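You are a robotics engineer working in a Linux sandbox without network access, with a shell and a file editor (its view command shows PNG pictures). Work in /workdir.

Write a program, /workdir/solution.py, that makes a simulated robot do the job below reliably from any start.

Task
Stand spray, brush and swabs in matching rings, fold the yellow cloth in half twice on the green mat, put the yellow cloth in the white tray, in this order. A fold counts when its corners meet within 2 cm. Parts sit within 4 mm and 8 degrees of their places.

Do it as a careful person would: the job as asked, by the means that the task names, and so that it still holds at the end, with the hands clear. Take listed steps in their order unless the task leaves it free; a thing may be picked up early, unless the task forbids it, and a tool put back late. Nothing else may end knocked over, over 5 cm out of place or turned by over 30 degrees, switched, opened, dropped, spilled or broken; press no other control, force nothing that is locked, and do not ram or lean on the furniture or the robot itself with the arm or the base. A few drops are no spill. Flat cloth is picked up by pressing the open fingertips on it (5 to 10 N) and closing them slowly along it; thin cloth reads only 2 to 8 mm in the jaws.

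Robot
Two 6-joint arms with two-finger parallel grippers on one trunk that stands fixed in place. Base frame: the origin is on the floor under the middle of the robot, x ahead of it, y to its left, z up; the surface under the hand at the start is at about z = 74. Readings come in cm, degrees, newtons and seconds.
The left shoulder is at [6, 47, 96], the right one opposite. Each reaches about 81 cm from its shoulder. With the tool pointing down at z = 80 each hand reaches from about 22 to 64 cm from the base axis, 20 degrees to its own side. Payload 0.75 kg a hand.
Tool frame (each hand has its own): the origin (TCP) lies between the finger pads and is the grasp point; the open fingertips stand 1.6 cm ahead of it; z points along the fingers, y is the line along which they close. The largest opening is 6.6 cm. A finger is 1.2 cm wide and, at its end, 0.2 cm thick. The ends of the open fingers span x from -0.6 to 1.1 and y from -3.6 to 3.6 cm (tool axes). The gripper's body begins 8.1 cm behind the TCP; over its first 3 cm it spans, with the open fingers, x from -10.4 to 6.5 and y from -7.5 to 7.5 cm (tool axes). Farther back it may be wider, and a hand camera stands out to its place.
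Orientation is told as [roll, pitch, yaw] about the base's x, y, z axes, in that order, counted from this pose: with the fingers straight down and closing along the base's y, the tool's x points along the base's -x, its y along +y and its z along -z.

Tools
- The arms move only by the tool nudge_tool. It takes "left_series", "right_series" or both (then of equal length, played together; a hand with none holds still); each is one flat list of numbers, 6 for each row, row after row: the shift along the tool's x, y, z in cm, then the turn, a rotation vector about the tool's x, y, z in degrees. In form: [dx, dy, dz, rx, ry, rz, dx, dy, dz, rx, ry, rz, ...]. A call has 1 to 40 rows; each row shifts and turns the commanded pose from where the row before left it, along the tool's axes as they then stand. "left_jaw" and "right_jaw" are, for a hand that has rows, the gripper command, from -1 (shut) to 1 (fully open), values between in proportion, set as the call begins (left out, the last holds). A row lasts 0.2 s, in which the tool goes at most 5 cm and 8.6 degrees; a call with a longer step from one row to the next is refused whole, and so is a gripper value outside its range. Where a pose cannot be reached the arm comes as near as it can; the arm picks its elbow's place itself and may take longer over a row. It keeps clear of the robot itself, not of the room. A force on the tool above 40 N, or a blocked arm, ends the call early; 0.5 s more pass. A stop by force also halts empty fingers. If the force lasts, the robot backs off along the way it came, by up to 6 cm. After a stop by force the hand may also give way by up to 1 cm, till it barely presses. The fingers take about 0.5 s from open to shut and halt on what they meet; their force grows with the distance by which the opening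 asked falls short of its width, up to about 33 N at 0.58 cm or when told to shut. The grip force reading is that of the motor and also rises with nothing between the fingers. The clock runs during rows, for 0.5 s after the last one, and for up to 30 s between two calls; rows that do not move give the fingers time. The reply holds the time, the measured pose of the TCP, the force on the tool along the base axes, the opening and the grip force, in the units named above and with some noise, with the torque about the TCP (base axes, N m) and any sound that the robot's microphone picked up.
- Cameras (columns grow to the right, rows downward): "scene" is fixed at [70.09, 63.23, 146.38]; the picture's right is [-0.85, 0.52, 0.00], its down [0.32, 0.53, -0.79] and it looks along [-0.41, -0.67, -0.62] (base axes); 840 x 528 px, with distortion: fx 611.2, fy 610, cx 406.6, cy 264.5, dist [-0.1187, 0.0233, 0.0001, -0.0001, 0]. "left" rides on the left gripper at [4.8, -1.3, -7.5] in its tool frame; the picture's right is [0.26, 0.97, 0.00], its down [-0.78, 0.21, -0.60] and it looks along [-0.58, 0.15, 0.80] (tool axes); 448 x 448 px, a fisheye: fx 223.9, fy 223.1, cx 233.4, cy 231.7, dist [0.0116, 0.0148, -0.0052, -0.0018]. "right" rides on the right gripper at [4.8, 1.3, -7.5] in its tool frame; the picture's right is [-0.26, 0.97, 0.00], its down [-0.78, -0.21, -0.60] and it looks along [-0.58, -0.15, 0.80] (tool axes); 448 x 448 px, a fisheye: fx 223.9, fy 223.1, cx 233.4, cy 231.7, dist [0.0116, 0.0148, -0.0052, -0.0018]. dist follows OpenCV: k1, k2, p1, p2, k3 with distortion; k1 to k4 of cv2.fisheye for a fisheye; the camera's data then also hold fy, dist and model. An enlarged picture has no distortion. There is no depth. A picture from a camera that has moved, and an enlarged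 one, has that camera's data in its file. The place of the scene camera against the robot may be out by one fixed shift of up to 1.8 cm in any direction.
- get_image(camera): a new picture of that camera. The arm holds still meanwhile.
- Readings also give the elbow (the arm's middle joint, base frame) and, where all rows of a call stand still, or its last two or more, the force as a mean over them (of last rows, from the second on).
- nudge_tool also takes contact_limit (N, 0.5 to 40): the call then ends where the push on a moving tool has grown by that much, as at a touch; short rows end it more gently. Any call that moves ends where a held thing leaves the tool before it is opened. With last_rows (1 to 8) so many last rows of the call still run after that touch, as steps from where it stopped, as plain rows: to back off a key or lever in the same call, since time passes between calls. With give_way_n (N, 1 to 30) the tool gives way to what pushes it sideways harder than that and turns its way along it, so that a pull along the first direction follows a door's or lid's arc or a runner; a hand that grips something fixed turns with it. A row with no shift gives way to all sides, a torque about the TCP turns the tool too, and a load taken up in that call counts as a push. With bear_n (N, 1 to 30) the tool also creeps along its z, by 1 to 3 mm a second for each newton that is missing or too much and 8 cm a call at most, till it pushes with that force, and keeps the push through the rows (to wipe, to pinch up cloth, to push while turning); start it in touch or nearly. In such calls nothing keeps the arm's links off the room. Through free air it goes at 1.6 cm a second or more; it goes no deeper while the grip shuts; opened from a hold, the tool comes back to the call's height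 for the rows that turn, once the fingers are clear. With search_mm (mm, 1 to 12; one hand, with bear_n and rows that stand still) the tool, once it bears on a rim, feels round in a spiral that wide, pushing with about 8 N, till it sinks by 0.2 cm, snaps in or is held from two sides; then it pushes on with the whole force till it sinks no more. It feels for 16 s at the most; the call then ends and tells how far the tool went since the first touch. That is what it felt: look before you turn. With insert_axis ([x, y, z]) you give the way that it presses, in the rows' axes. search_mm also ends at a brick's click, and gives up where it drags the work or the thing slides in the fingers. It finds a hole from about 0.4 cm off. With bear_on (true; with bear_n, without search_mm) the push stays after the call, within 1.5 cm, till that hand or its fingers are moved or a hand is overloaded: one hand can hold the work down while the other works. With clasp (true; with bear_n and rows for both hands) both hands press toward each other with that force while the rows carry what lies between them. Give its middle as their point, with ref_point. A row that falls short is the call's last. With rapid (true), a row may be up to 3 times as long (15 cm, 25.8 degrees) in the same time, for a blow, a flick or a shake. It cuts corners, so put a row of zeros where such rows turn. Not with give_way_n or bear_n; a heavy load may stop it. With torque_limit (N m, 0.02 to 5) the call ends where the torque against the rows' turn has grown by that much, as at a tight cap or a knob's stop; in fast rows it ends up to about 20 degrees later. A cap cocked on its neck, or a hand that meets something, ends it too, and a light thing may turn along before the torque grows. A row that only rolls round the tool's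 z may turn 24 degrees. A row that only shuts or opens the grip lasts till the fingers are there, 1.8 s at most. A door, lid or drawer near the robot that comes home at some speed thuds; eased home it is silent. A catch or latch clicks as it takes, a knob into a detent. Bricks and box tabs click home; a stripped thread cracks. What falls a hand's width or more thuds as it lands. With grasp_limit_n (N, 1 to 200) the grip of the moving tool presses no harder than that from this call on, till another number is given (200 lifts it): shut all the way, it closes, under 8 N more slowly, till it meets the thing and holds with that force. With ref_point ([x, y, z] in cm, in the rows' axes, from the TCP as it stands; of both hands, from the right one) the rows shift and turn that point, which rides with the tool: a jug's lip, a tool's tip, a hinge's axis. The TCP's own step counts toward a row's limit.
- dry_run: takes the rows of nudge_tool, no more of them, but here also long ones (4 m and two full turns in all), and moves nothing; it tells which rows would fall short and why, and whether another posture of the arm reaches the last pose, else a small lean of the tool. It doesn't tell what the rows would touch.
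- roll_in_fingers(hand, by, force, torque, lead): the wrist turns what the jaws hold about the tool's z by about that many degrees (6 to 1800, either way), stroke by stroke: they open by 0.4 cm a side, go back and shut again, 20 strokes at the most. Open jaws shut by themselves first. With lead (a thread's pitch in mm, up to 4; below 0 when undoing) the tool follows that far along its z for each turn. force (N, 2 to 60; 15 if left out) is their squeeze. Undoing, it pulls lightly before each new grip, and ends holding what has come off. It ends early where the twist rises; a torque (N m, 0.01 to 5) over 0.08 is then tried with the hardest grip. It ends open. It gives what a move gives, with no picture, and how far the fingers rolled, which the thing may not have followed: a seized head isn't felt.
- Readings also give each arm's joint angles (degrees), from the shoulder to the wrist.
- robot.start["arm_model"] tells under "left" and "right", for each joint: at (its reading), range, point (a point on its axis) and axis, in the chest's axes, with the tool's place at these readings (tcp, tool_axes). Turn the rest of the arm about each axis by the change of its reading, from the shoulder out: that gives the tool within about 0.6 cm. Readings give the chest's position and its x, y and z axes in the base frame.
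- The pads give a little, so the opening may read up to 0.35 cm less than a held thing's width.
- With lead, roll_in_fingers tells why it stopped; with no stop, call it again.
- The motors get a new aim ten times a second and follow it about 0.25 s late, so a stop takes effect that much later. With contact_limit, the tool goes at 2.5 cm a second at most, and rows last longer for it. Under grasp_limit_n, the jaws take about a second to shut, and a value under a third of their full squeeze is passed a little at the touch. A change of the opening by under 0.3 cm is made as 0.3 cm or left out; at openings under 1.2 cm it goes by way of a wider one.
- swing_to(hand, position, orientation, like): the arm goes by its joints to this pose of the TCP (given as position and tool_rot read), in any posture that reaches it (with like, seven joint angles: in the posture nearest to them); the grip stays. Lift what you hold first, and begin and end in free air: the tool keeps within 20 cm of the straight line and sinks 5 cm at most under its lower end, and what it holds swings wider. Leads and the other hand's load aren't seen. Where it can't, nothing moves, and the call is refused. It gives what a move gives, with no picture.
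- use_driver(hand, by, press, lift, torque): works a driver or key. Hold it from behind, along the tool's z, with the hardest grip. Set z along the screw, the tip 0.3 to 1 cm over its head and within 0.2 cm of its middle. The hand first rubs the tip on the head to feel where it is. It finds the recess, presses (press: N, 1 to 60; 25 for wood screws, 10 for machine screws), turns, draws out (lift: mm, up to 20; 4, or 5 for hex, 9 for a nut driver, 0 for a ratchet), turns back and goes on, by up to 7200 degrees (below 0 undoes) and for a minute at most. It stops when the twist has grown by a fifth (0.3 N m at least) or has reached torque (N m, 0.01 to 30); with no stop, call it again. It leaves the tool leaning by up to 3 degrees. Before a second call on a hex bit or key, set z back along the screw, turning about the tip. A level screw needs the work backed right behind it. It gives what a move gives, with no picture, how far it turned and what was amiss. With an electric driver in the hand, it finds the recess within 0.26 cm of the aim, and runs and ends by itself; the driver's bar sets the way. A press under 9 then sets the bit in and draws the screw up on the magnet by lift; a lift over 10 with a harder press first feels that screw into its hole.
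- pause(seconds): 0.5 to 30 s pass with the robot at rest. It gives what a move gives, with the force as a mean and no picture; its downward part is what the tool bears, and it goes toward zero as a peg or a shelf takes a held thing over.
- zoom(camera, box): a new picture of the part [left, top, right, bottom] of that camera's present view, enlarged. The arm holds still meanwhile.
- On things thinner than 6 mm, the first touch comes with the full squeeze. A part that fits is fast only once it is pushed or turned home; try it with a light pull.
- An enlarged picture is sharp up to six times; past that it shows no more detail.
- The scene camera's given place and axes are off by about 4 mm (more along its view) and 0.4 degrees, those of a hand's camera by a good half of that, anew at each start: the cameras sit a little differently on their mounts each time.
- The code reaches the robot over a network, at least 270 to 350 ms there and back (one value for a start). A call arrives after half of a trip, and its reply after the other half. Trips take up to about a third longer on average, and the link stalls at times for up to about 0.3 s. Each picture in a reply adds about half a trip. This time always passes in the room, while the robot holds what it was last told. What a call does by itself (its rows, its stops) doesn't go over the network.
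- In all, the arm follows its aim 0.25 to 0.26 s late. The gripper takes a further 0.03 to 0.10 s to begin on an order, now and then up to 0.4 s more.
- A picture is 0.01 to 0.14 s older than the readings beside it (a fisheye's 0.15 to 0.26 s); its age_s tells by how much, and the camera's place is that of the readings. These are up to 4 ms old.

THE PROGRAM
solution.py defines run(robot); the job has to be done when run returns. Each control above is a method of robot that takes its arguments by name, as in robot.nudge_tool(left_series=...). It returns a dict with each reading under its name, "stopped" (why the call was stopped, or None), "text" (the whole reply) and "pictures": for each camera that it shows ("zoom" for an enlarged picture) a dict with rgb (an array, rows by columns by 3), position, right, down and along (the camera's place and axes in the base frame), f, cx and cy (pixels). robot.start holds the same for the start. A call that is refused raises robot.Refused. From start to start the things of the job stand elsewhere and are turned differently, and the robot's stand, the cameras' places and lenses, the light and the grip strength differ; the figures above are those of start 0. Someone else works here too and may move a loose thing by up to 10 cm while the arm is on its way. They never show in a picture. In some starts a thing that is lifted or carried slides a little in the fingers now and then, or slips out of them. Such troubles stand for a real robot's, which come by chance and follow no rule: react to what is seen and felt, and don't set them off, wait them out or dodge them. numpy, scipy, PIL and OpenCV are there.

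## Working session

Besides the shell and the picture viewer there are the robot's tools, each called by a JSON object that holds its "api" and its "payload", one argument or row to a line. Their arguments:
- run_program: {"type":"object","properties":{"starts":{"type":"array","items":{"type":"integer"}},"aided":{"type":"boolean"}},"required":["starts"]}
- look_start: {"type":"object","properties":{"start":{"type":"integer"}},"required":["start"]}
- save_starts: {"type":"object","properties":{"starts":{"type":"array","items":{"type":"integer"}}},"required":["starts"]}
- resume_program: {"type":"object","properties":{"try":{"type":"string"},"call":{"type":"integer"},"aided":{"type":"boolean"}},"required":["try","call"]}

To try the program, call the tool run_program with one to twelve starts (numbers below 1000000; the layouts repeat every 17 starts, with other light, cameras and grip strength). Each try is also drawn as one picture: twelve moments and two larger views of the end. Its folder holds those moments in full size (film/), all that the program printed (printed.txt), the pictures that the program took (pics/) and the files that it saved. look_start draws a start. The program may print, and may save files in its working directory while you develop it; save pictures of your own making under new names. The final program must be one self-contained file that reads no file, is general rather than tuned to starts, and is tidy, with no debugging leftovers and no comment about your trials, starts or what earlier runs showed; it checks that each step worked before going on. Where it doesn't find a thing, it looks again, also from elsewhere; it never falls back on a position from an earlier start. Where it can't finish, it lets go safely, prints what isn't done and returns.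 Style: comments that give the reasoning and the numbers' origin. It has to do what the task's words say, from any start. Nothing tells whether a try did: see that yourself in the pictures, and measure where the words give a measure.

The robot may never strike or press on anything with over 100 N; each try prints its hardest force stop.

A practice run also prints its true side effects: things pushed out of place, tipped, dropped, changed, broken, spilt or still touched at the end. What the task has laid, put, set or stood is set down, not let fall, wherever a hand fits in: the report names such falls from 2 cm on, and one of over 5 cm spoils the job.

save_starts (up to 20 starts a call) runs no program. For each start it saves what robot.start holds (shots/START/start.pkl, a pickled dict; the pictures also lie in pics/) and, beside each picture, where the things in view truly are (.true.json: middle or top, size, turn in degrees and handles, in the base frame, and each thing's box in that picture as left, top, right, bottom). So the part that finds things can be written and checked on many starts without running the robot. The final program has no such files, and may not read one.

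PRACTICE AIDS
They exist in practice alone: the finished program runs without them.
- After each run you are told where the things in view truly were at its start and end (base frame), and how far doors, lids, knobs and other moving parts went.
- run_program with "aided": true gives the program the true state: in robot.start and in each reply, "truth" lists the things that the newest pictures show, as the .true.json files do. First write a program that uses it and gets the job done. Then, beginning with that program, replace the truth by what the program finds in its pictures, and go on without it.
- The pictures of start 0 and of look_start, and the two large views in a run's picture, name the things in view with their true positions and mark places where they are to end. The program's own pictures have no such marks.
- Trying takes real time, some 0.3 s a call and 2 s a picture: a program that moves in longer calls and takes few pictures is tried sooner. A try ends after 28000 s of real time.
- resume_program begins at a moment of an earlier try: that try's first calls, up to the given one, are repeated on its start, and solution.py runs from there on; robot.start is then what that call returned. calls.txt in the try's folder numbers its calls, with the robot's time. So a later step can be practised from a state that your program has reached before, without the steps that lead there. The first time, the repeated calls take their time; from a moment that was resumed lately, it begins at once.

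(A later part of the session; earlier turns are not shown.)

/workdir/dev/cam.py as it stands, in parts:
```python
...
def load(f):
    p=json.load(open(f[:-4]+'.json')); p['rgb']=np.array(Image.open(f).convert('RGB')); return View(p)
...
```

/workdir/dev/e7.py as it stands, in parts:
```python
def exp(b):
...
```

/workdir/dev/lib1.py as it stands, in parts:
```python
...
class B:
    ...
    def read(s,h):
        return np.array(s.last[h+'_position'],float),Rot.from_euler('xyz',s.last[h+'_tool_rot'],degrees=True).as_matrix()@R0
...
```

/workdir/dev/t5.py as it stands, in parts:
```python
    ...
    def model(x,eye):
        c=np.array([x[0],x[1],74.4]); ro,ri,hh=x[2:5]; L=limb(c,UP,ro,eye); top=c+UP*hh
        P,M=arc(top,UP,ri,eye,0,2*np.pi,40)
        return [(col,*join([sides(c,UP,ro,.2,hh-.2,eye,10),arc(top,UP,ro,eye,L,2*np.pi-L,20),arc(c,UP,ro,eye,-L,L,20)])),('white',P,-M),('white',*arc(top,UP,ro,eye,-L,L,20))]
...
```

View /tmp/b.png

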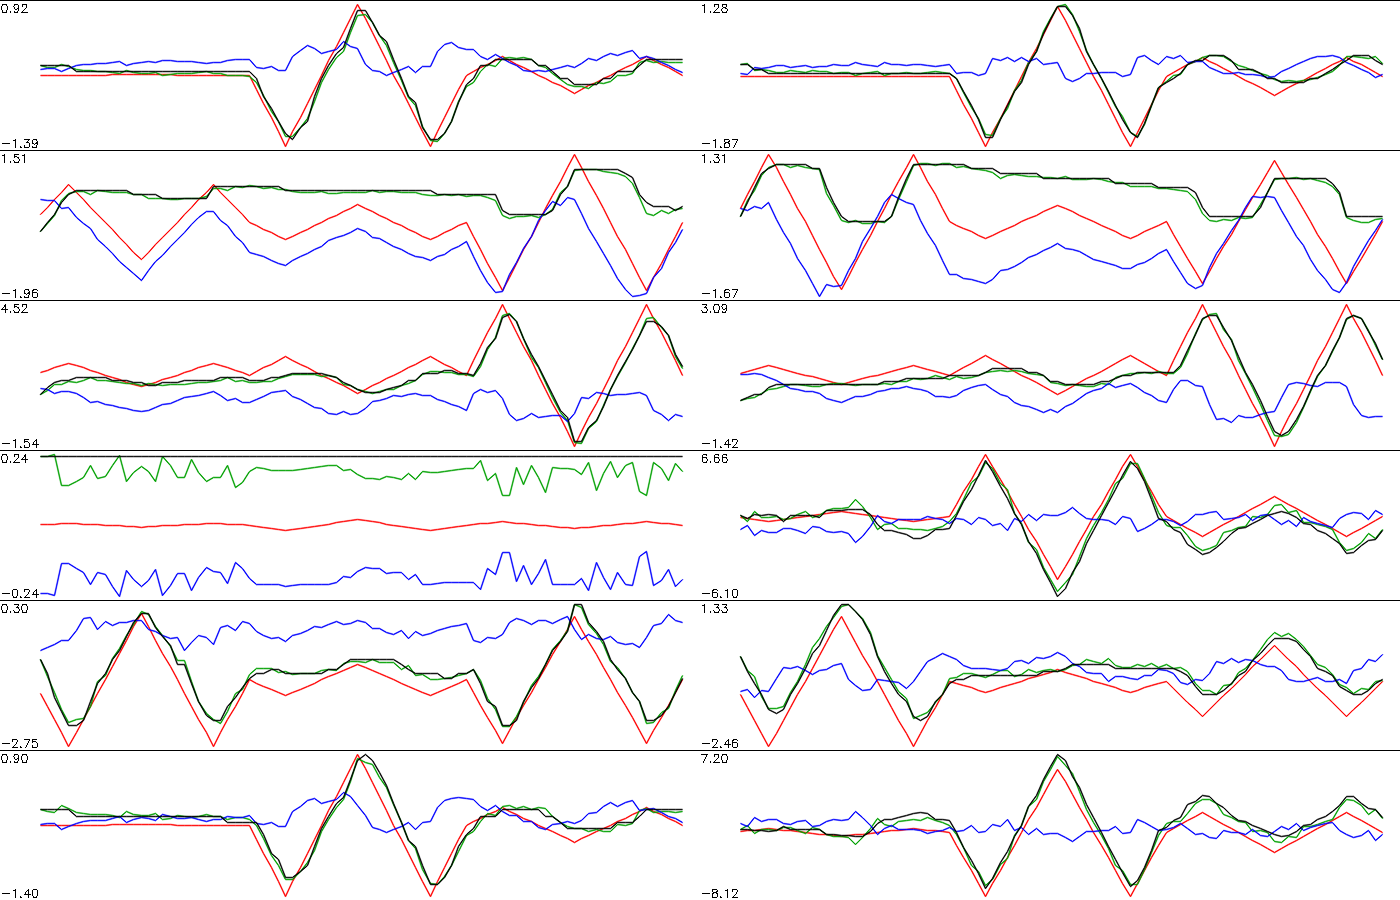

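```bash
mkdir -p /workdir/src; cd /workdir/src; cat > a_base.py <<'E'
import copy

import cv2
import numpy as np
from scipy.spatial import cKDTree
from scipy.spatial.transform import Rotation

# Lengths are in cm and angles in degrees throughout. A pose is a pair (point, 3 x 3 axes).
UP = np.array([0.0, 0.0, 1.0])
FINGERS_DOWN = np.diag([-1.0, 1.0, -1.0])   # the tool's axes at roll = pitch = yaw = 0
TABLE = 74.0                                # the world's heights are counted from the table top
MAT_TOP, MAT_SIZE = TABLE + 0.2, 41.6       # measured on the mat


class Trouble(Exception):
    """A step could not be finished; the message says which."""


# ---------------------------------------------------------------- geometry

def unit(v):
    return v / (np.linalg.norm(v, axis=-1, keepdims=True) + 1e-12)


def length(v):
    return np.linalg.norm(v, axis=-1)


def turn(vector):
    return Rotation.from_rotvec(vector, degrees=True).as_matrix()


def turn_vector(matrix):
    return Rotation.from_matrix(matrix).as_rotvec(degrees=True)


def turn_between(a, b):
    """The shortest turn that takes direction a to direction b."""
    return turn(unit(np.cross(a, b)) * np.degrees(np.arccos(np.clip(unit(a) @ unit(b), -1, 1))))


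def heading(angle):
    return np.array([np.cos(np.radians(angle)), np.sin(np.radians(angle)), 0.0])


def bearing(v):
    return np.degrees(np.arctan2(v[1], v[0]))


def wrap(angle):
    return (angle + 180) % 360 - 180


def at_height(point, z):
    return np.array([point[0], point[1], z], float)


def tool_axes(yaw, lean=0.0, toward=None):
    """Fingers down, turned by yaw, their tips then leant toward a bearing (the yaw if none is given)."""
    toward = yaw if toward is None else toward
    return turn(heading(toward - 90) * lean) @ turn(UP * yaw) @ FINGERS_DOWN


def blend(a, b, share):
    """The pose that lies a share of the way from pose a to pose b."""
    return a[0] + share * (b[0] - a[0]), turn(share * turn_vector(b[1] @ a[1].T)) @ a[1]


# ---------------------------------------------------------------- cameras

class View:
    """A picture with its camera model. `blocked` marks pixels that show the camera's own hand."""

    def __init__(self, picture):
        self.rgb = picture["rgb"]
        self.eye = np.array(picture["position"], float)
        axes = np.array([picture["right"], picture["down"], picture["along"]], float).T
        self.axes = Rotation.from_matrix(axes).as_matrix()
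        self.f = np.array([picture["f"], picture.get("fy", picture["f"])], float)
        self.centre = np.array([picture["cx"], picture["cy"]], float)
        self.fisheye = picture.get("model") == "fisheye"
        self.dist = np.array(picture.get("dist", [0.0] * 5), float)
        self.size = np.array(self.rgb.shape[1::-1])
        self.blocked = np.zeros(self.rgb.shape[:2], np.uint8)
        self.maps = {}

    def moved(self, shift, rotation, about):
        view = copy.copy(self)
        view.eye = about + rotation @ (self.eye - about) + shift
        view.axes = rotation @ self.axes
        return view

    def _stretch(self, r):
        """The lens model's radial factor (OpenCV's; the tangential terms are under 0.1 px)."""
        k, r2 = self.dist, r * r
        if self.fisheye:
            return 1 + r2 * (k[0] + r2 * (k[1] + r2 * (k[2] + r2 * k[3])))
        return 1 + r2 * (k[0] + r2 * k[1])

    def project(self, points):
        local = (np.asarray(points) - self.eye) @ self.axes
        side = length(local[..., :2]) + 1e-9
        angle = np.arctan2(side, local[..., 2])
        # Angles far outside the field of view are capped, where the lens polynomial would fold back.
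        r = np.minimum(angle, 1.6) if self.fisheye else np.tan(np.minimum(angle, 1.0))
        return local[..., :2] * (r * self._stretch(r) / side)[..., None] * self.f + self.centre

    def rays(self, pixels):
        xy = (np.asarray(pixels, float) - self.centre) / self.f
        r = seen = length(xy) + 1e-9
        for _ in range(8):
            r = seen / self._stretch(r)
        angle = r if self.fisheye else np.arctan(r)
        local = np.concatenate([xy * (np.sin(angle) / seen)[..., None], np.cos(angle)[..., None]], -1)
        return local @ self.axes.T

    def on_level(self, pixels, z):
        rays = self.rays(pixels)
        return self.eye + rays * ((z - self.eye[2]) / np.minimum(rays[..., 2], -1e-3))[..., None]

    def sample(self, image, pixels):
        """Bilinear samples of an image, of this picture's size, at pixels of any shape."""
        flat = np.asarray(pixels, np.float32).reshape(-1, 2)
        # remap wants a map of under 32767 pixels a side, so the list is folded into rows.
        rows = np.resize(flat, (len(flat) // 256 + 1, 256, 2)) if len(flat) else np.zeros((1, 256, 2), np.float32)
        values = cv2.remap(np.asarray(image, np.float32), rows[..., 0], rows[..., 1], cv2.INTER_LINEAR)
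        return values.reshape(rows.shape[0] * 256, -1)[:len(flat)].reshape(pixels.shape[:-1] + image.shape[2:])

    def shows(self, points):
        pixels = self.project(points)
        inside = ((pixels > 3) & (pixels < self.size - 4)).all(-1)
        column, row = np.moveaxis(np.clip(pixels, 0, self.size - 1).astype(int), -1, 0)
        return inside & (self.blocked[row, column] == 0)

    def block(self, points, margin=0):
        """Mark the convex hull of some points as hidden, on a copy of the mask."""
        hull = cv2.convexHull(np.clip(self.project(points), -3000, 3000).astype(np.int32))
        self.blocked = cv2.fillConvexPoly(self.blocked.copy(), hull, 1)
        if margin:
            cv2.polylines(self.blocked, [hull], True, 1, 2 * int(margin))

    def tint(self, colour):
        """How strongly each pixel has a colour; ratios, so that light and shade drop out."""
        if colour not in self.maps:
            r, g, b = np.moveaxis(cv2.GaussianBlur(self.rgb.astype(np.float32), (0, 0), 0.8), -1, 0)
            total = r + g + b + 40   # the 40 keeps the grain of dark pixels down
            # The factors make the step from a grey ground to each thing about 1.
            self.maps[colour] = {"blue": 3.0 * (b - r) / total, "red": 2.2 * (r - g) / total,
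                                 "black": -np.log(total), "white": np.log(total)}[colour]
        return self.maps[colour]


def hsv(rgb):
    values = cv2.cvtColor(np.asarray(rgb, np.float32).reshape(-1, 1, 3) / 255, cv2.COLOR_RGB2HSV)
    return np.moveaxis(values.reshape(rgb.shape), -1, 0)


def is_green(rgb):
    """The mat has hue 137 to 162 and saturation 0.3 to 0.45; the table's saturation is under 0.18."""
    hue, saturation, value = hsv(rgb)
    return (hue > 115) & (hue < 180) & (saturation > 0.22) & (value > 0.22)


def is_yellow(rgb):
    """The cloth has hue 42 to 61 and saturation 0.45 to 0.76; wood lies under hue 38."""
    hue, saturation, value = hsv(rgb)
    return (hue > 38) & (hue < 75) & (saturation > 0.3) & (value > 0.4)


E
cat > b_rig.py <<'E'
# ---------------------------------------------------------------- the robot

FULL_OPENING = 6.6
TIP = 1.6            # the fingertips stand this far ahead of the TCP
WRIST = 20.0         # the wrist's middle lies this far behind the TCP (arm_model)
REACH = 59.3         # upper arm and forearm stretch to 60.5; the rest is kept for corrections
# Friction lets each joint rest anywhere within this many degrees of its aim (measured with small steps).
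DEAD_BAND = np.array([0.25, 1.1, 0.6, 0.3, 0.3, 0.3])
# The aim lies this far from the middle of that band, as the arm hangs under it.
SAG = np.array([0.0, -0.8, 0.0, 0.0, 0.0, 0.0])


def finger_corners(opening, side):
    """Corners of one finger in the tool frame: a wedge that widens from its tip to 5.2 by 2.7 cm."""
    levels = ((TIP, 0.6, 0.0, 0.3), (-3.5, 2.7, 0.0, 2.7), (-8.1, 2.3, 0.0, 2.7))
    return np.array([[x, side * (opening / 2 + y), z]
                     for z, half, *faces in levels for x in (-half, half) for y in faces])


class Hand:
    """One hand's readings, its commanded pose, and how far it truly lies from where it is read.

    The true pose differs from the read one by a shift and a turn about the TCP that change only slowly
    with the posture, so they are kept from one look of the hand's camera to the next.
    """

    def __init__(self, name, start):
        self.name = name
        self.side = 1 if name == "left" else -1
        self.model = start["arm_model"][name]
        self.chest = np.array(start["chest position"], float), np.array(start["chest axes"], float).T
        self.shoulder = self.chest[0] + self.chest[1] @ self.model["point"][1]
        self.shift, self.rotation = np.zeros(3), np.eye(3)
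        self.note(start)
        self.aim = self.read

    def note(self, reply):
        angles = Rotation.from_euler("xyz", reply[self.name + "_tool_rot"], degrees=True)
        self.read = np.array(reply[self.name + "_position"], float), angles.as_matrix() @ FINGERS_DOWN
        self.opening = reply[self.name + "_finger_gap"]
        self.joints = np.array(reply[self.name + "_joint angles"], float)

    @property
    def pose(self):
        return self.read[0] + self.shift, self.rotation @ self.read[1]

    def as_read(self, pose):
        return pose[0] - self.shift, self.rotation.T @ pose[1]

    def correct(self, shift, rotation):
        self.shift, self.rotation = self.shift + shift, rotation @ self.rotation

    def reaches(self, pose):
        point, axes = self.as_read(pose)
        return length(point - WRIST * axes[:, 2] - self.shoulder) < REACH

    def jacobian(self):
        """How the tool shifts and turns for one degree of each of the six joints."""
        rotation, origin, hinges = self.chest[1], self.chest[0], []
        for axis, point, angle in zip(self.model["axis"], self.model["point"], self.joints - self.model["at"]):
            if any(axis):
                axis, point = rotation @ axis, rotation @ point + origin
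                hinges.append((axis, point))
                rotation, origin = turn(axis * angle) @ rotation, turn(axis * angle) @ (origin - point) + point
        return np.array([np.r_[np.radians(np.cross(axis, self.read[0] - point)), axis] for axis, point in hinges]).T

    def joint_steps(self, pose):
        """The joint steps from the read pose to a pose near it (damped, for a stretched wrist)."""
        jacobian = self.jacobian()
        step = np.r_[pose[0] - self.read[0], turn_vector(pose[1] @ self.read[1].T)]
        return np.linalg.solve(jacobian.T @ jacobian + 1e-4 * np.eye(6), jacobian.T @ step)

    def after_steps(self, steps):
        step = self.jacobian() @ steps
        return self.read[0] + step[:3], turn(step[3:]) @ self.read[1]


class Rig:
    """The robot's controls, in true poses."""

    def __init__(self, robot):
        self.robot = robot
        self.left, self.right = self.hands = Hand("left", robot.start), Hand("right", robot.start)
        self.scene_error = np.zeros(3), np.eye(3)

    def play(self, aims, jaws=None, step=3.0, hold=0, **options):
        """Lead the commanded poses through lists of poses, given as they are read.

        Returns why the call was stopped, or None.
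        """
        rows = {hand: [] for hand in aims}
        for stage in zip(*aims.values()):
            moves = [(hand, aim[0] - hand.aim[0], turn_vector(hand.aim[1].T @ aim[1]))
                     for hand, aim in zip(aims, stage)]
            # 7 degrees a row stays under the robot's 8.6.
            count = int(np.ceil(max(max(length(shift) / step, length(spin) / 7, 1) for _, shift, spin in moves)))
            for hand, shift, spin in moves:
                for _ in range(count):
                    rows[hand].append(np.r_[hand.aim[1].T @ shift, spin] / count)
                    hand.aim = hand.aim[0] + shift / count, hand.aim[1] @ turn(spin / count)
        series = {hand: np.array(rows[hand] + [np.zeros(6)] * hold).round(4) for hand in aims}
        for hand, opening in (jaws or {}).items():
            options[hand.name + "_jaw"] = float(np.clip(2 * opening / FULL_OPENING - 1, -1, 1))
        for first in range(0, len(next(iter(series.values()))), 40):
            part = {hand.name + "_series": series[hand][first:first + 40].ravel().tolist() for hand in aims}
            reply = self.robot.nudge_tool(**part, **options)
            for hand in self.hands:
                hand.note(reply)
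            LOG.call(self, aims, reply, options)  # dbg
            if reply["stopped"]:
                for hand in aims:
                    hand.aim = hand.read   # a stop makes the measured pose the commanded one
                break
        self.text = reply["text"]
        return reply["stopped"]

    def move(self, paths, **options):
        """Take hands through lists of true poses."""
        return self.play({hand: [hand.as_read(pose) for pose in path] for hand, path in paths.items()}, **options)

    def shift(self, shifts, **options):
        """Shift the commanded poses, keeping whatever lag they have."""
        return self.play({hand: [(hand.aim[0] + shift, hand.aim[1])] for hand, shift in shifts.items()}, **options)

    def stay(self, hands, rows, **options):
        return self.play({hand: [hand.aim] for hand in hands}, hold=rows - 1, **options)

    def settle(self, poses, within=0.12, tries=2):
        """Work off what friction leaves between the hands and their poses."""
        for _ in range(tries):
            misses = {hand: (pose[0] - hand.pose[0], turn_vector(pose[1] @ hand.pose[1].T))
                      for hand, pose in poses.items()}
            if all(length(shift) < within and length(spin) < 0.7 for shift, spin in misses.values()):
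                return
            self.play({hand: [(hand.aim[0] + 0.85 * shift, turn(0.85 * spin) @ hand.aim[1])]
                       for hand, (shift, spin) in misses.items()}, hold=1)

    def look(self, hand=None, box=None):
        """A picture from a hand's camera or the scene camera, whole or enlarged, in its true place."""
        camera = hand.name if hand else "scene"
        if box is None:
            view = View(self.robot.get_image(camera=camera)["pictures"][camera])
        else:
            view = View(self.robot.zoom(camera=camera, box=box)["pictures"]["zoom"])
        LOG.picture(self, hand, view)  # dbg
        if hand is None:
            return view.moved(*self.scene_error, view.eye)
        view = view.moved(hand.shift, hand.rotation, hand.read[0])
        point, axes = hand.pose
        for side in (1, -1):
            corners = finger_corners(hand.opening, side)
            # Points along all chords, since a fisheye bends the finger's edges.
            chords = corners[:, None, None] + np.linspace(0, 1, 5)[:, None] * (corners - corners[:, None])[:, :, None]
            chords = chords.reshape(-1, 3)
            view.block(point + chords[chords[:, 2] > -6] @ axes.T, margin=0.02 * view.f[0])
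        if view.fisheye:
            pixels = np.dstack(np.meshgrid(*map(np.arange, view.size)))
            # The lens shows 61 degrees to each side, and the gripper's body fills what looks backward.
            rays = view.rays(pixels)
            view.blocked |= (rays @ view.axes[:, 2] < np.cos(np.radians(61))) | (rays @ axes[:, 2] < 0.1)
        return view

    def enlarge(self, hand, whole, points, margin):
        """An enlarged picture of some points, with a margin in cm; `whole` is the camera's present view."""
        pixels = whole.project(points)
        middle = (pixels.min(0) + pixels.max(0)) / 2
        half = np.ptp(pixels, axis=0) / 2 + margin * whole.f / length(np.mean(points, 0) - whole.eye)
        half = whole.size * np.clip((half / whole.size).max(), 1 / 12, 1 / 3)   # sharp up to six times
        middle = np.clip(middle, half, whole.size - half)
        return self.look(hand, [int(x) for x in np.r_[middle - half, middle + half]])


E
cat > c_mat.py <<'E'
# ---------------------------------------------------------------- the mat as a landmark

def green_border(view):
    """The border of the green area to a fraction of a pixel: pixels, outward normals and the colours beyond."""
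    green = is_green(cv2.GaussianBlur(view.rgb, (0, 0), 1.0)).astype(np.uint8)
    green = cv2.morphologyEx(green, cv2.MORPH_OPEN, np.ones((3, 3), np.uint8))
    contours = [c[:, 0] for c in cv2.findContours(green, cv2.RETR_LIST, cv2.CHAIN_APPROX_NONE)[0] if len(c) > 30]
    if not contours:
        return np.zeros((0, 2)), np.zeros((0, 2)), np.zeros((0, 3))
    pixels = np.concatenate(contours)[::2].astype(float)
    soft = cv2.GaussianBlur(green.astype(np.float32), (0, 0), 2)
    normals = -unit(view.sample(np.dstack([cv2.Sobel(soft, -1, 1, 0), cv2.Sobel(soft, -1, 0, 1)]), pixels))
    across = np.linspace(-2.5, 3.5, 13)
    profile = view.sample(cv2.GaussianBlur(view.rgb.astype(np.float32), (0, 0), 0.7),
                          pixels[:, None] + across[:, None] * normals[:, None])
    inside, beyond = profile[:, :2].mean(1), profile[:, -2:].mean(1)
    # The edge lies where green minus red has fallen half way: the area under its normalised profile.
    chroma = profile[..., 1] - profile[..., 0]
    high, low = chroma[:, :2].mean(1), chroma[:, -2:].mean(1)
    share = np.clip((chroma - low[:, None]) / np.maximum(high - low, 1)[:, None], 0, 1)
    offset = across[0] + (share[:, 1:] + share[:, :-1]).sum(1) * (across[1] - across[0]) / 2
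    # A dark neighbour is a finger or an arm in front of the mat, not its edge.
    keep = (beyond.max(1) > 0.7 * inside.max(1)) & (high - low > 0.55 * high)
    keep &= ((pixels > 5) & (pixels < view.size - 6)).all(1)
    return (pixels + offset[:, None] * normals)[keep], normals[keep], beyond[keep]


def level_border(view, toward_cloth, z):
    """The mat's border with the cloth, or with the table, laid on a level: points and normals."""
    pixels, normals, beyond = green_border(view)
    if not len(pixels):
        return np.zeros((0, 3)), np.zeros((0, 3))
    keep = is_yellow(beyond) if toward_cloth else hsv(beyond)[1] < 0.25
    pixels, normals = pixels[keep], normals[keep]
    points = view.on_level(pixels, z)
    along = view.on_level(pixels + normals[:, ::-1] * [-1, 1], z) - points
    return points, unit(np.cross(UP, along))


class Mat:
    def __init__(self, middle, yaw):
        self.middle, self.yaw = at_height(middle, MAT_TOP), yaw

    def outline(self):
        steps = np.arange(-MAT_SIZE / 2, MAT_SIZE / 2, 0.1)[:, None]
        normals = [heading(self.yaw + 90 * k) for k in range(4)]
        points = [self.middle + n * MAT_SIZE / 2 + steps * np.cross(UP, n) for n in normals]
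        return np.concatenate(points), np.repeat(normals, len(steps), 0)

    def holds(self, points, margin=0.0):
        local = (points - self.middle) @ turn(UP * self.yaw)
        return np.abs(local[..., :2]).max(-1) < MAT_SIZE / 2 + margin


def find_mat(view):
    """The square of the mat's size on which most of the green border lies, or None."""
    points, normals = level_border(view, False, MAT_TOP)
    near = length(points[:, :2]) < 110   # no farther than the arms could work
    points, normals = points[near], normals[near]
    best, most = None, 60
    for yaw in np.arange(-45, 45, 0.5):
        middle, support = np.zeros(3), []
        for axis in (heading(yaw), heading(yaw + 90)):
            facing = normals @ axis
            votes = (points @ axis - np.sign(facing) * MAT_SIZE / 2)[np.abs(facing) > 0.95]
            if len(votes) < 15:
                break
            # Opposite edges may disagree by 1 cm, as the camera's given height is off by up to 2 cm.
            apart = np.abs(votes[:, None] - votes)
            agree = votes[apart[np.argmax((apart < 1.5).sum(1))] < 1.5]
            middle += axis * agree.mean()
            support.append(np.exp(-(apart / 0.3) ** 2).sum() ** 0.5)
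        if len(support) == 2 and sum(support) > most:
            best, most = Mat(middle, yaw), sum(support)
    return best


def register(view, outlines, about, spread):
    """The shift and turn (about a point) that lay a view's green border on known outlines.

    outlines: (is it the cloth's, points, normals away from the green); spread: how far the camera may be
    off, in cm and degrees. Also returns the number of border points that fit.
    """
    pixels, normals, beyond = green_border(view)
    if len(pixels) < 30:
        return np.zeros(3), np.eye(3), 0
    rays, outward = view.rays(pixels), view.rays(pixels + normals)
    kinds = {True: is_yellow(beyond), False: hsv(beyond)[1] < 0.25}
    trees = [cKDTree(points) for _, points, _ in outlines]
    prior = np.diag(np.repeat(spread, 3) ** -2.0)
    error = np.zeros(6)
    # Each round trusts only points within so many pixels of their line: wide first, then narrow.
    for scale in (25, 15, 10, 6, 4, 2.5, 1.5, 1, 1, 1):
        rotation = turn(error[3:])
        arm = rotation @ (view.eye - about)
        eye = about + arm + error[:3]
        slopes, misses, weights = [], [], []
        for (of_cloth, points, lines), tree in zip(outlines, trees):
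            use = kinds[of_cloth] & (rays @ rotation[2] < -0.08)
            ray, beside = rays[use] @ rotation.T, outward[use] @ rotation.T
            apart, nearest = tree.query(eye + ray * ((points[0, 2] - eye[2]) / ray[:, 2])[:, None])
            sight, normal = points[nearest] - eye, lines[nearest]
            # The miss is the ray's angle to the plane through the eye and the outline's tangent.
            plane = unit(np.cross(np.cross(UP, normal), sight))
            plane *= np.sign((plane * normal).sum(1))[:, None]
            distance = length(sight)[:, None]
            miss = (plane * ray).sum(1) * view.f[0]
            slopes.append(np.c_[plane / distance,
                                np.radians(np.cross(ray, plane) + np.cross(arm, plane) / distance)] * view.f[0])
            same_side = (unit(beside - ray) * plane).sum(1) > 0.7
            close = apart < 3 * scale * distance[:, 0] / view.f[0] / np.abs(ray[:, 2]) + 0.1
            misses.append(miss)
            weights.append(same_side * close / (1 + (miss / scale) ** 2) ** 2)
        slopes, misses, weights = map(np.concatenate, (slopes, misses, weights))
        weighted = slopes.T * weights / (2 * scale) ** 2
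        error -= np.linalg.solve(weighted @ slopes + prior, weighted @ misses + prior @ error)
    return error[:3], turn(error[3:]), int((weights > 0.25).sum())


E
cat > dbg.py <<'E'
import os as _os, re as _re, pickle as _pickle
from PIL import Image as _Image
np.set_printoptions(precision=2, suppress=True, linewidth=200)
_m = _re.findall(r'start(\d+)', _os.getcwd())
START = int(_m[0]) if _m else -1
VAR = START // 17
class _Log:
    def __init__(s): s.f = open('out.txt', 'w') if _m else None; s.calls = []; s.n = 0; s.pics = []; s.truth = {}; s.clock = 0; s.ims = []
    def wrap(s, robot):
        log = s
        class W:
            def __getattr__(w, k):
                a = getattr(robot, k)
                if k in ('start', 'Refused'): return a
                def f(**kw):
                    r = a(**kw); log.n += 1; log.clock = r.get('clock', log.clock); log.see(r); return r
                return f
        s.see(robot.start); return W()
    def see(s, r):
        for t in r.get('truth') or []: s.truth[t['name'] + ('_top' if 'top' in t else '')] = t
    def call(s, rig, aims, reply, options):
        s.calls.append(dict(n=s.n, opt=dict(options), stopped=reply['stopped'], clock=reply['clock'], **{h.name: dict(aim=h.aim, read=h.read, joints=h.joints, J=h.jacobian(), moved=h in aims, gap=h.opening, F=reply[h.name + '_wrist_force']) for h in rig.hands}))
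        extra = [l for l in reply['text'].split('\n') if l and not _re.match('(clock|left_|right_|chest|left joints|right joints|truth)', l)]
        if extra or reply['stopped']: P('   text:', reply['stopped'], extra)
    def picture(s, rig, hand, view):
        s.pics.append(dict(n=s.n, cam=hand.name if hand else 'scene', off=(hand.shift, hand.rotation, hand.read[0]) if hand else rig.scene_error, pose=hand.pose if hand else None, gap=hand.opening if hand else None))
    def save(s):
        _pickle.dump(dict(calls=s.calls, pics=s.pics), open('log.pkl', 'wb'))
    def image(s, m, tag=''):
        if _m: _Image.fromarray(m).save(f'dbg_{s.n:03d}_{tag}.png')
        else: s.ims.append(m)
LOG = _Log()
def P(*a): print(f'#{LOG.n} t={LOG.clock:.0f}', *a, file=LOG.f, flush=True)
def SHOW(tag, *hands):
    for h in hands:
        p, R = h.pose; P(tag, h.name[0], p, Rotation.from_matrix(R @ FINGERS_DOWN).as_euler('xyz', degrees=True).round(1), 'gap', h.opening, 'lag', h.aim[0] - h.read[0], 'F', LOG.calls[-1][h.name]['F'])
def TRUE(name):
    t = LOG.truth.get(name); return None if t is None else (t.get('own_corners') or (t.get('centre'), t.get('tilt')))

E
cat > /workdir/dev/t8.py <<'E'
import pickle,time,json
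for f in ('a_base','dbg','b_rig','c_mat'): exec(open(f'/workdir/src/{f}.py').read())
for s in range(17):
    d=pickle.load(open(f'/workdir/shots/{s}/start.pkl','rb')); t=time.time()
    v=View(d['pictures']['scene']); m=find_mat(v)
    tr=[t for c in ('scene','left','right') for t in json.load(open(f'/workdir/shots/{s}/pics/000_{c}.true.json'))['things'] if t['name']=='green mat'][0]['top']
    if m is None: print(s,None); continue
    sh,R,n=register(v,[(False,*m.outline())],v.eye,(1.5,.5))
    print(s,m.middle-tr,m.yaw,sh,turn_vector(R),n,round(time.time()-t,2))
h=Hand('right',d); print(h.jacobian(),h.shoulder)
E
cd /workdir/dev; python3 t8.py
```

```text
0 [-0.31 -1.7   0.  ] 0.5 [-0.69 -2.06 -1.08] [ 0.51 -0.12  0.03] 352 0.09
1 [-0.29  0.18  0.  ] 0.0 [ 0.2   0.04 -0.73] [-0.28  0.14  0.02] 468 0.08
2 [-0.29 -1.73  0.  ] 0.0 [-0.24 -1.34 -0.95] [0.31 0.19 0.1 ] 341 0.08
3 [-0.87  1.96  0.  ] 0.0 [-0.25  1.91 -1.91] [-0.06 -0.23  0.09] 143 0.06
4 [-0.48  1.02  0.  ] -0.5 [-0.99  1.22 -1.01] [-0.13 -0.07 -0.14] 155 0.08
5 [ 0.02 -0.06  0.  ] 0.0 [-1.05  1.04 -0.87] [-0.13 -0.27 -0.17] 235 0.06
6 [-0.29 -0.32  0.  ] 0.0 [-0.43 -0.63 -1.42] [-0.18 -0.14 -0.16] 292 0.07
7 [0.28 0.6  0.  ] -0.5 [-0.05 -0.42 -0.91] [-0.04  0.16 -0.14] 293 0.07
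8 [-0.97 -1.43  0.  ] -0.5 [-0.49 -2.   -1.83] [ 0.4  -0.13 -0.14] 382 0.06
9 [ 0.14 -0.31  0.  ] 0.0 [ 0.12 -0.89 -1.64] [-0.05  0.24  0.11] 369 0.08
10 [0.7  0.91 0.  ] 0.0 [-0.78  1.45 -1.25] [-0.06 -0.27  0.12] 154 0.07
11 [-0.52  0.04  0.  ] 0.0 [ 0.18  0.78 -1.48] [ 0.08 -0.06 -0.08] 227 0.08
12 [-0.45  1.88  0.  ] 0.0 [-1.39  2.08 -1.23] [-0.19 -0.62  0.09] 154 0.07
13 [-0.74 -0.79  0.  ] 0.0 [-0.99 -0.79 -1.62] [ 0.08 -0.09  0.06] 302 0.07
14 [0.45 1.24 0.  ] 0.0 [ 0.19  1.82 -2.4 ] [-0.06  0.03 -0.05] 245 0.09
15 [0.41 0.16 0.  ] 0.0 [-0.26  0.77 -0.93] [ 0.02 -0.1   0.12] 265 0.11
16 [-0.01 -0.93  0.  ] 0.0 [-0.34 -1.19 -1.29] [ 0.17  0.03 -0.14] 316 0.06
[[-0.2   0.03 -0.46 -0.11 -0.33 -0.  ]
 [ 0.61  0.01 -0.15  0.32 -0.11 -0.  ]
 [ 0.   -0.65 -0.5  -0.    0.    0.  ]
 [ 0.   -0.31 -0.31  0.92 -0.31 -0.01]
 [ 0.    0.95  0.95  0.3   0.95 -0.01]
 [ 1.    0.    0.   -0.26 -0.   -1.  ]] [  6.   -46.99  96.01]
```

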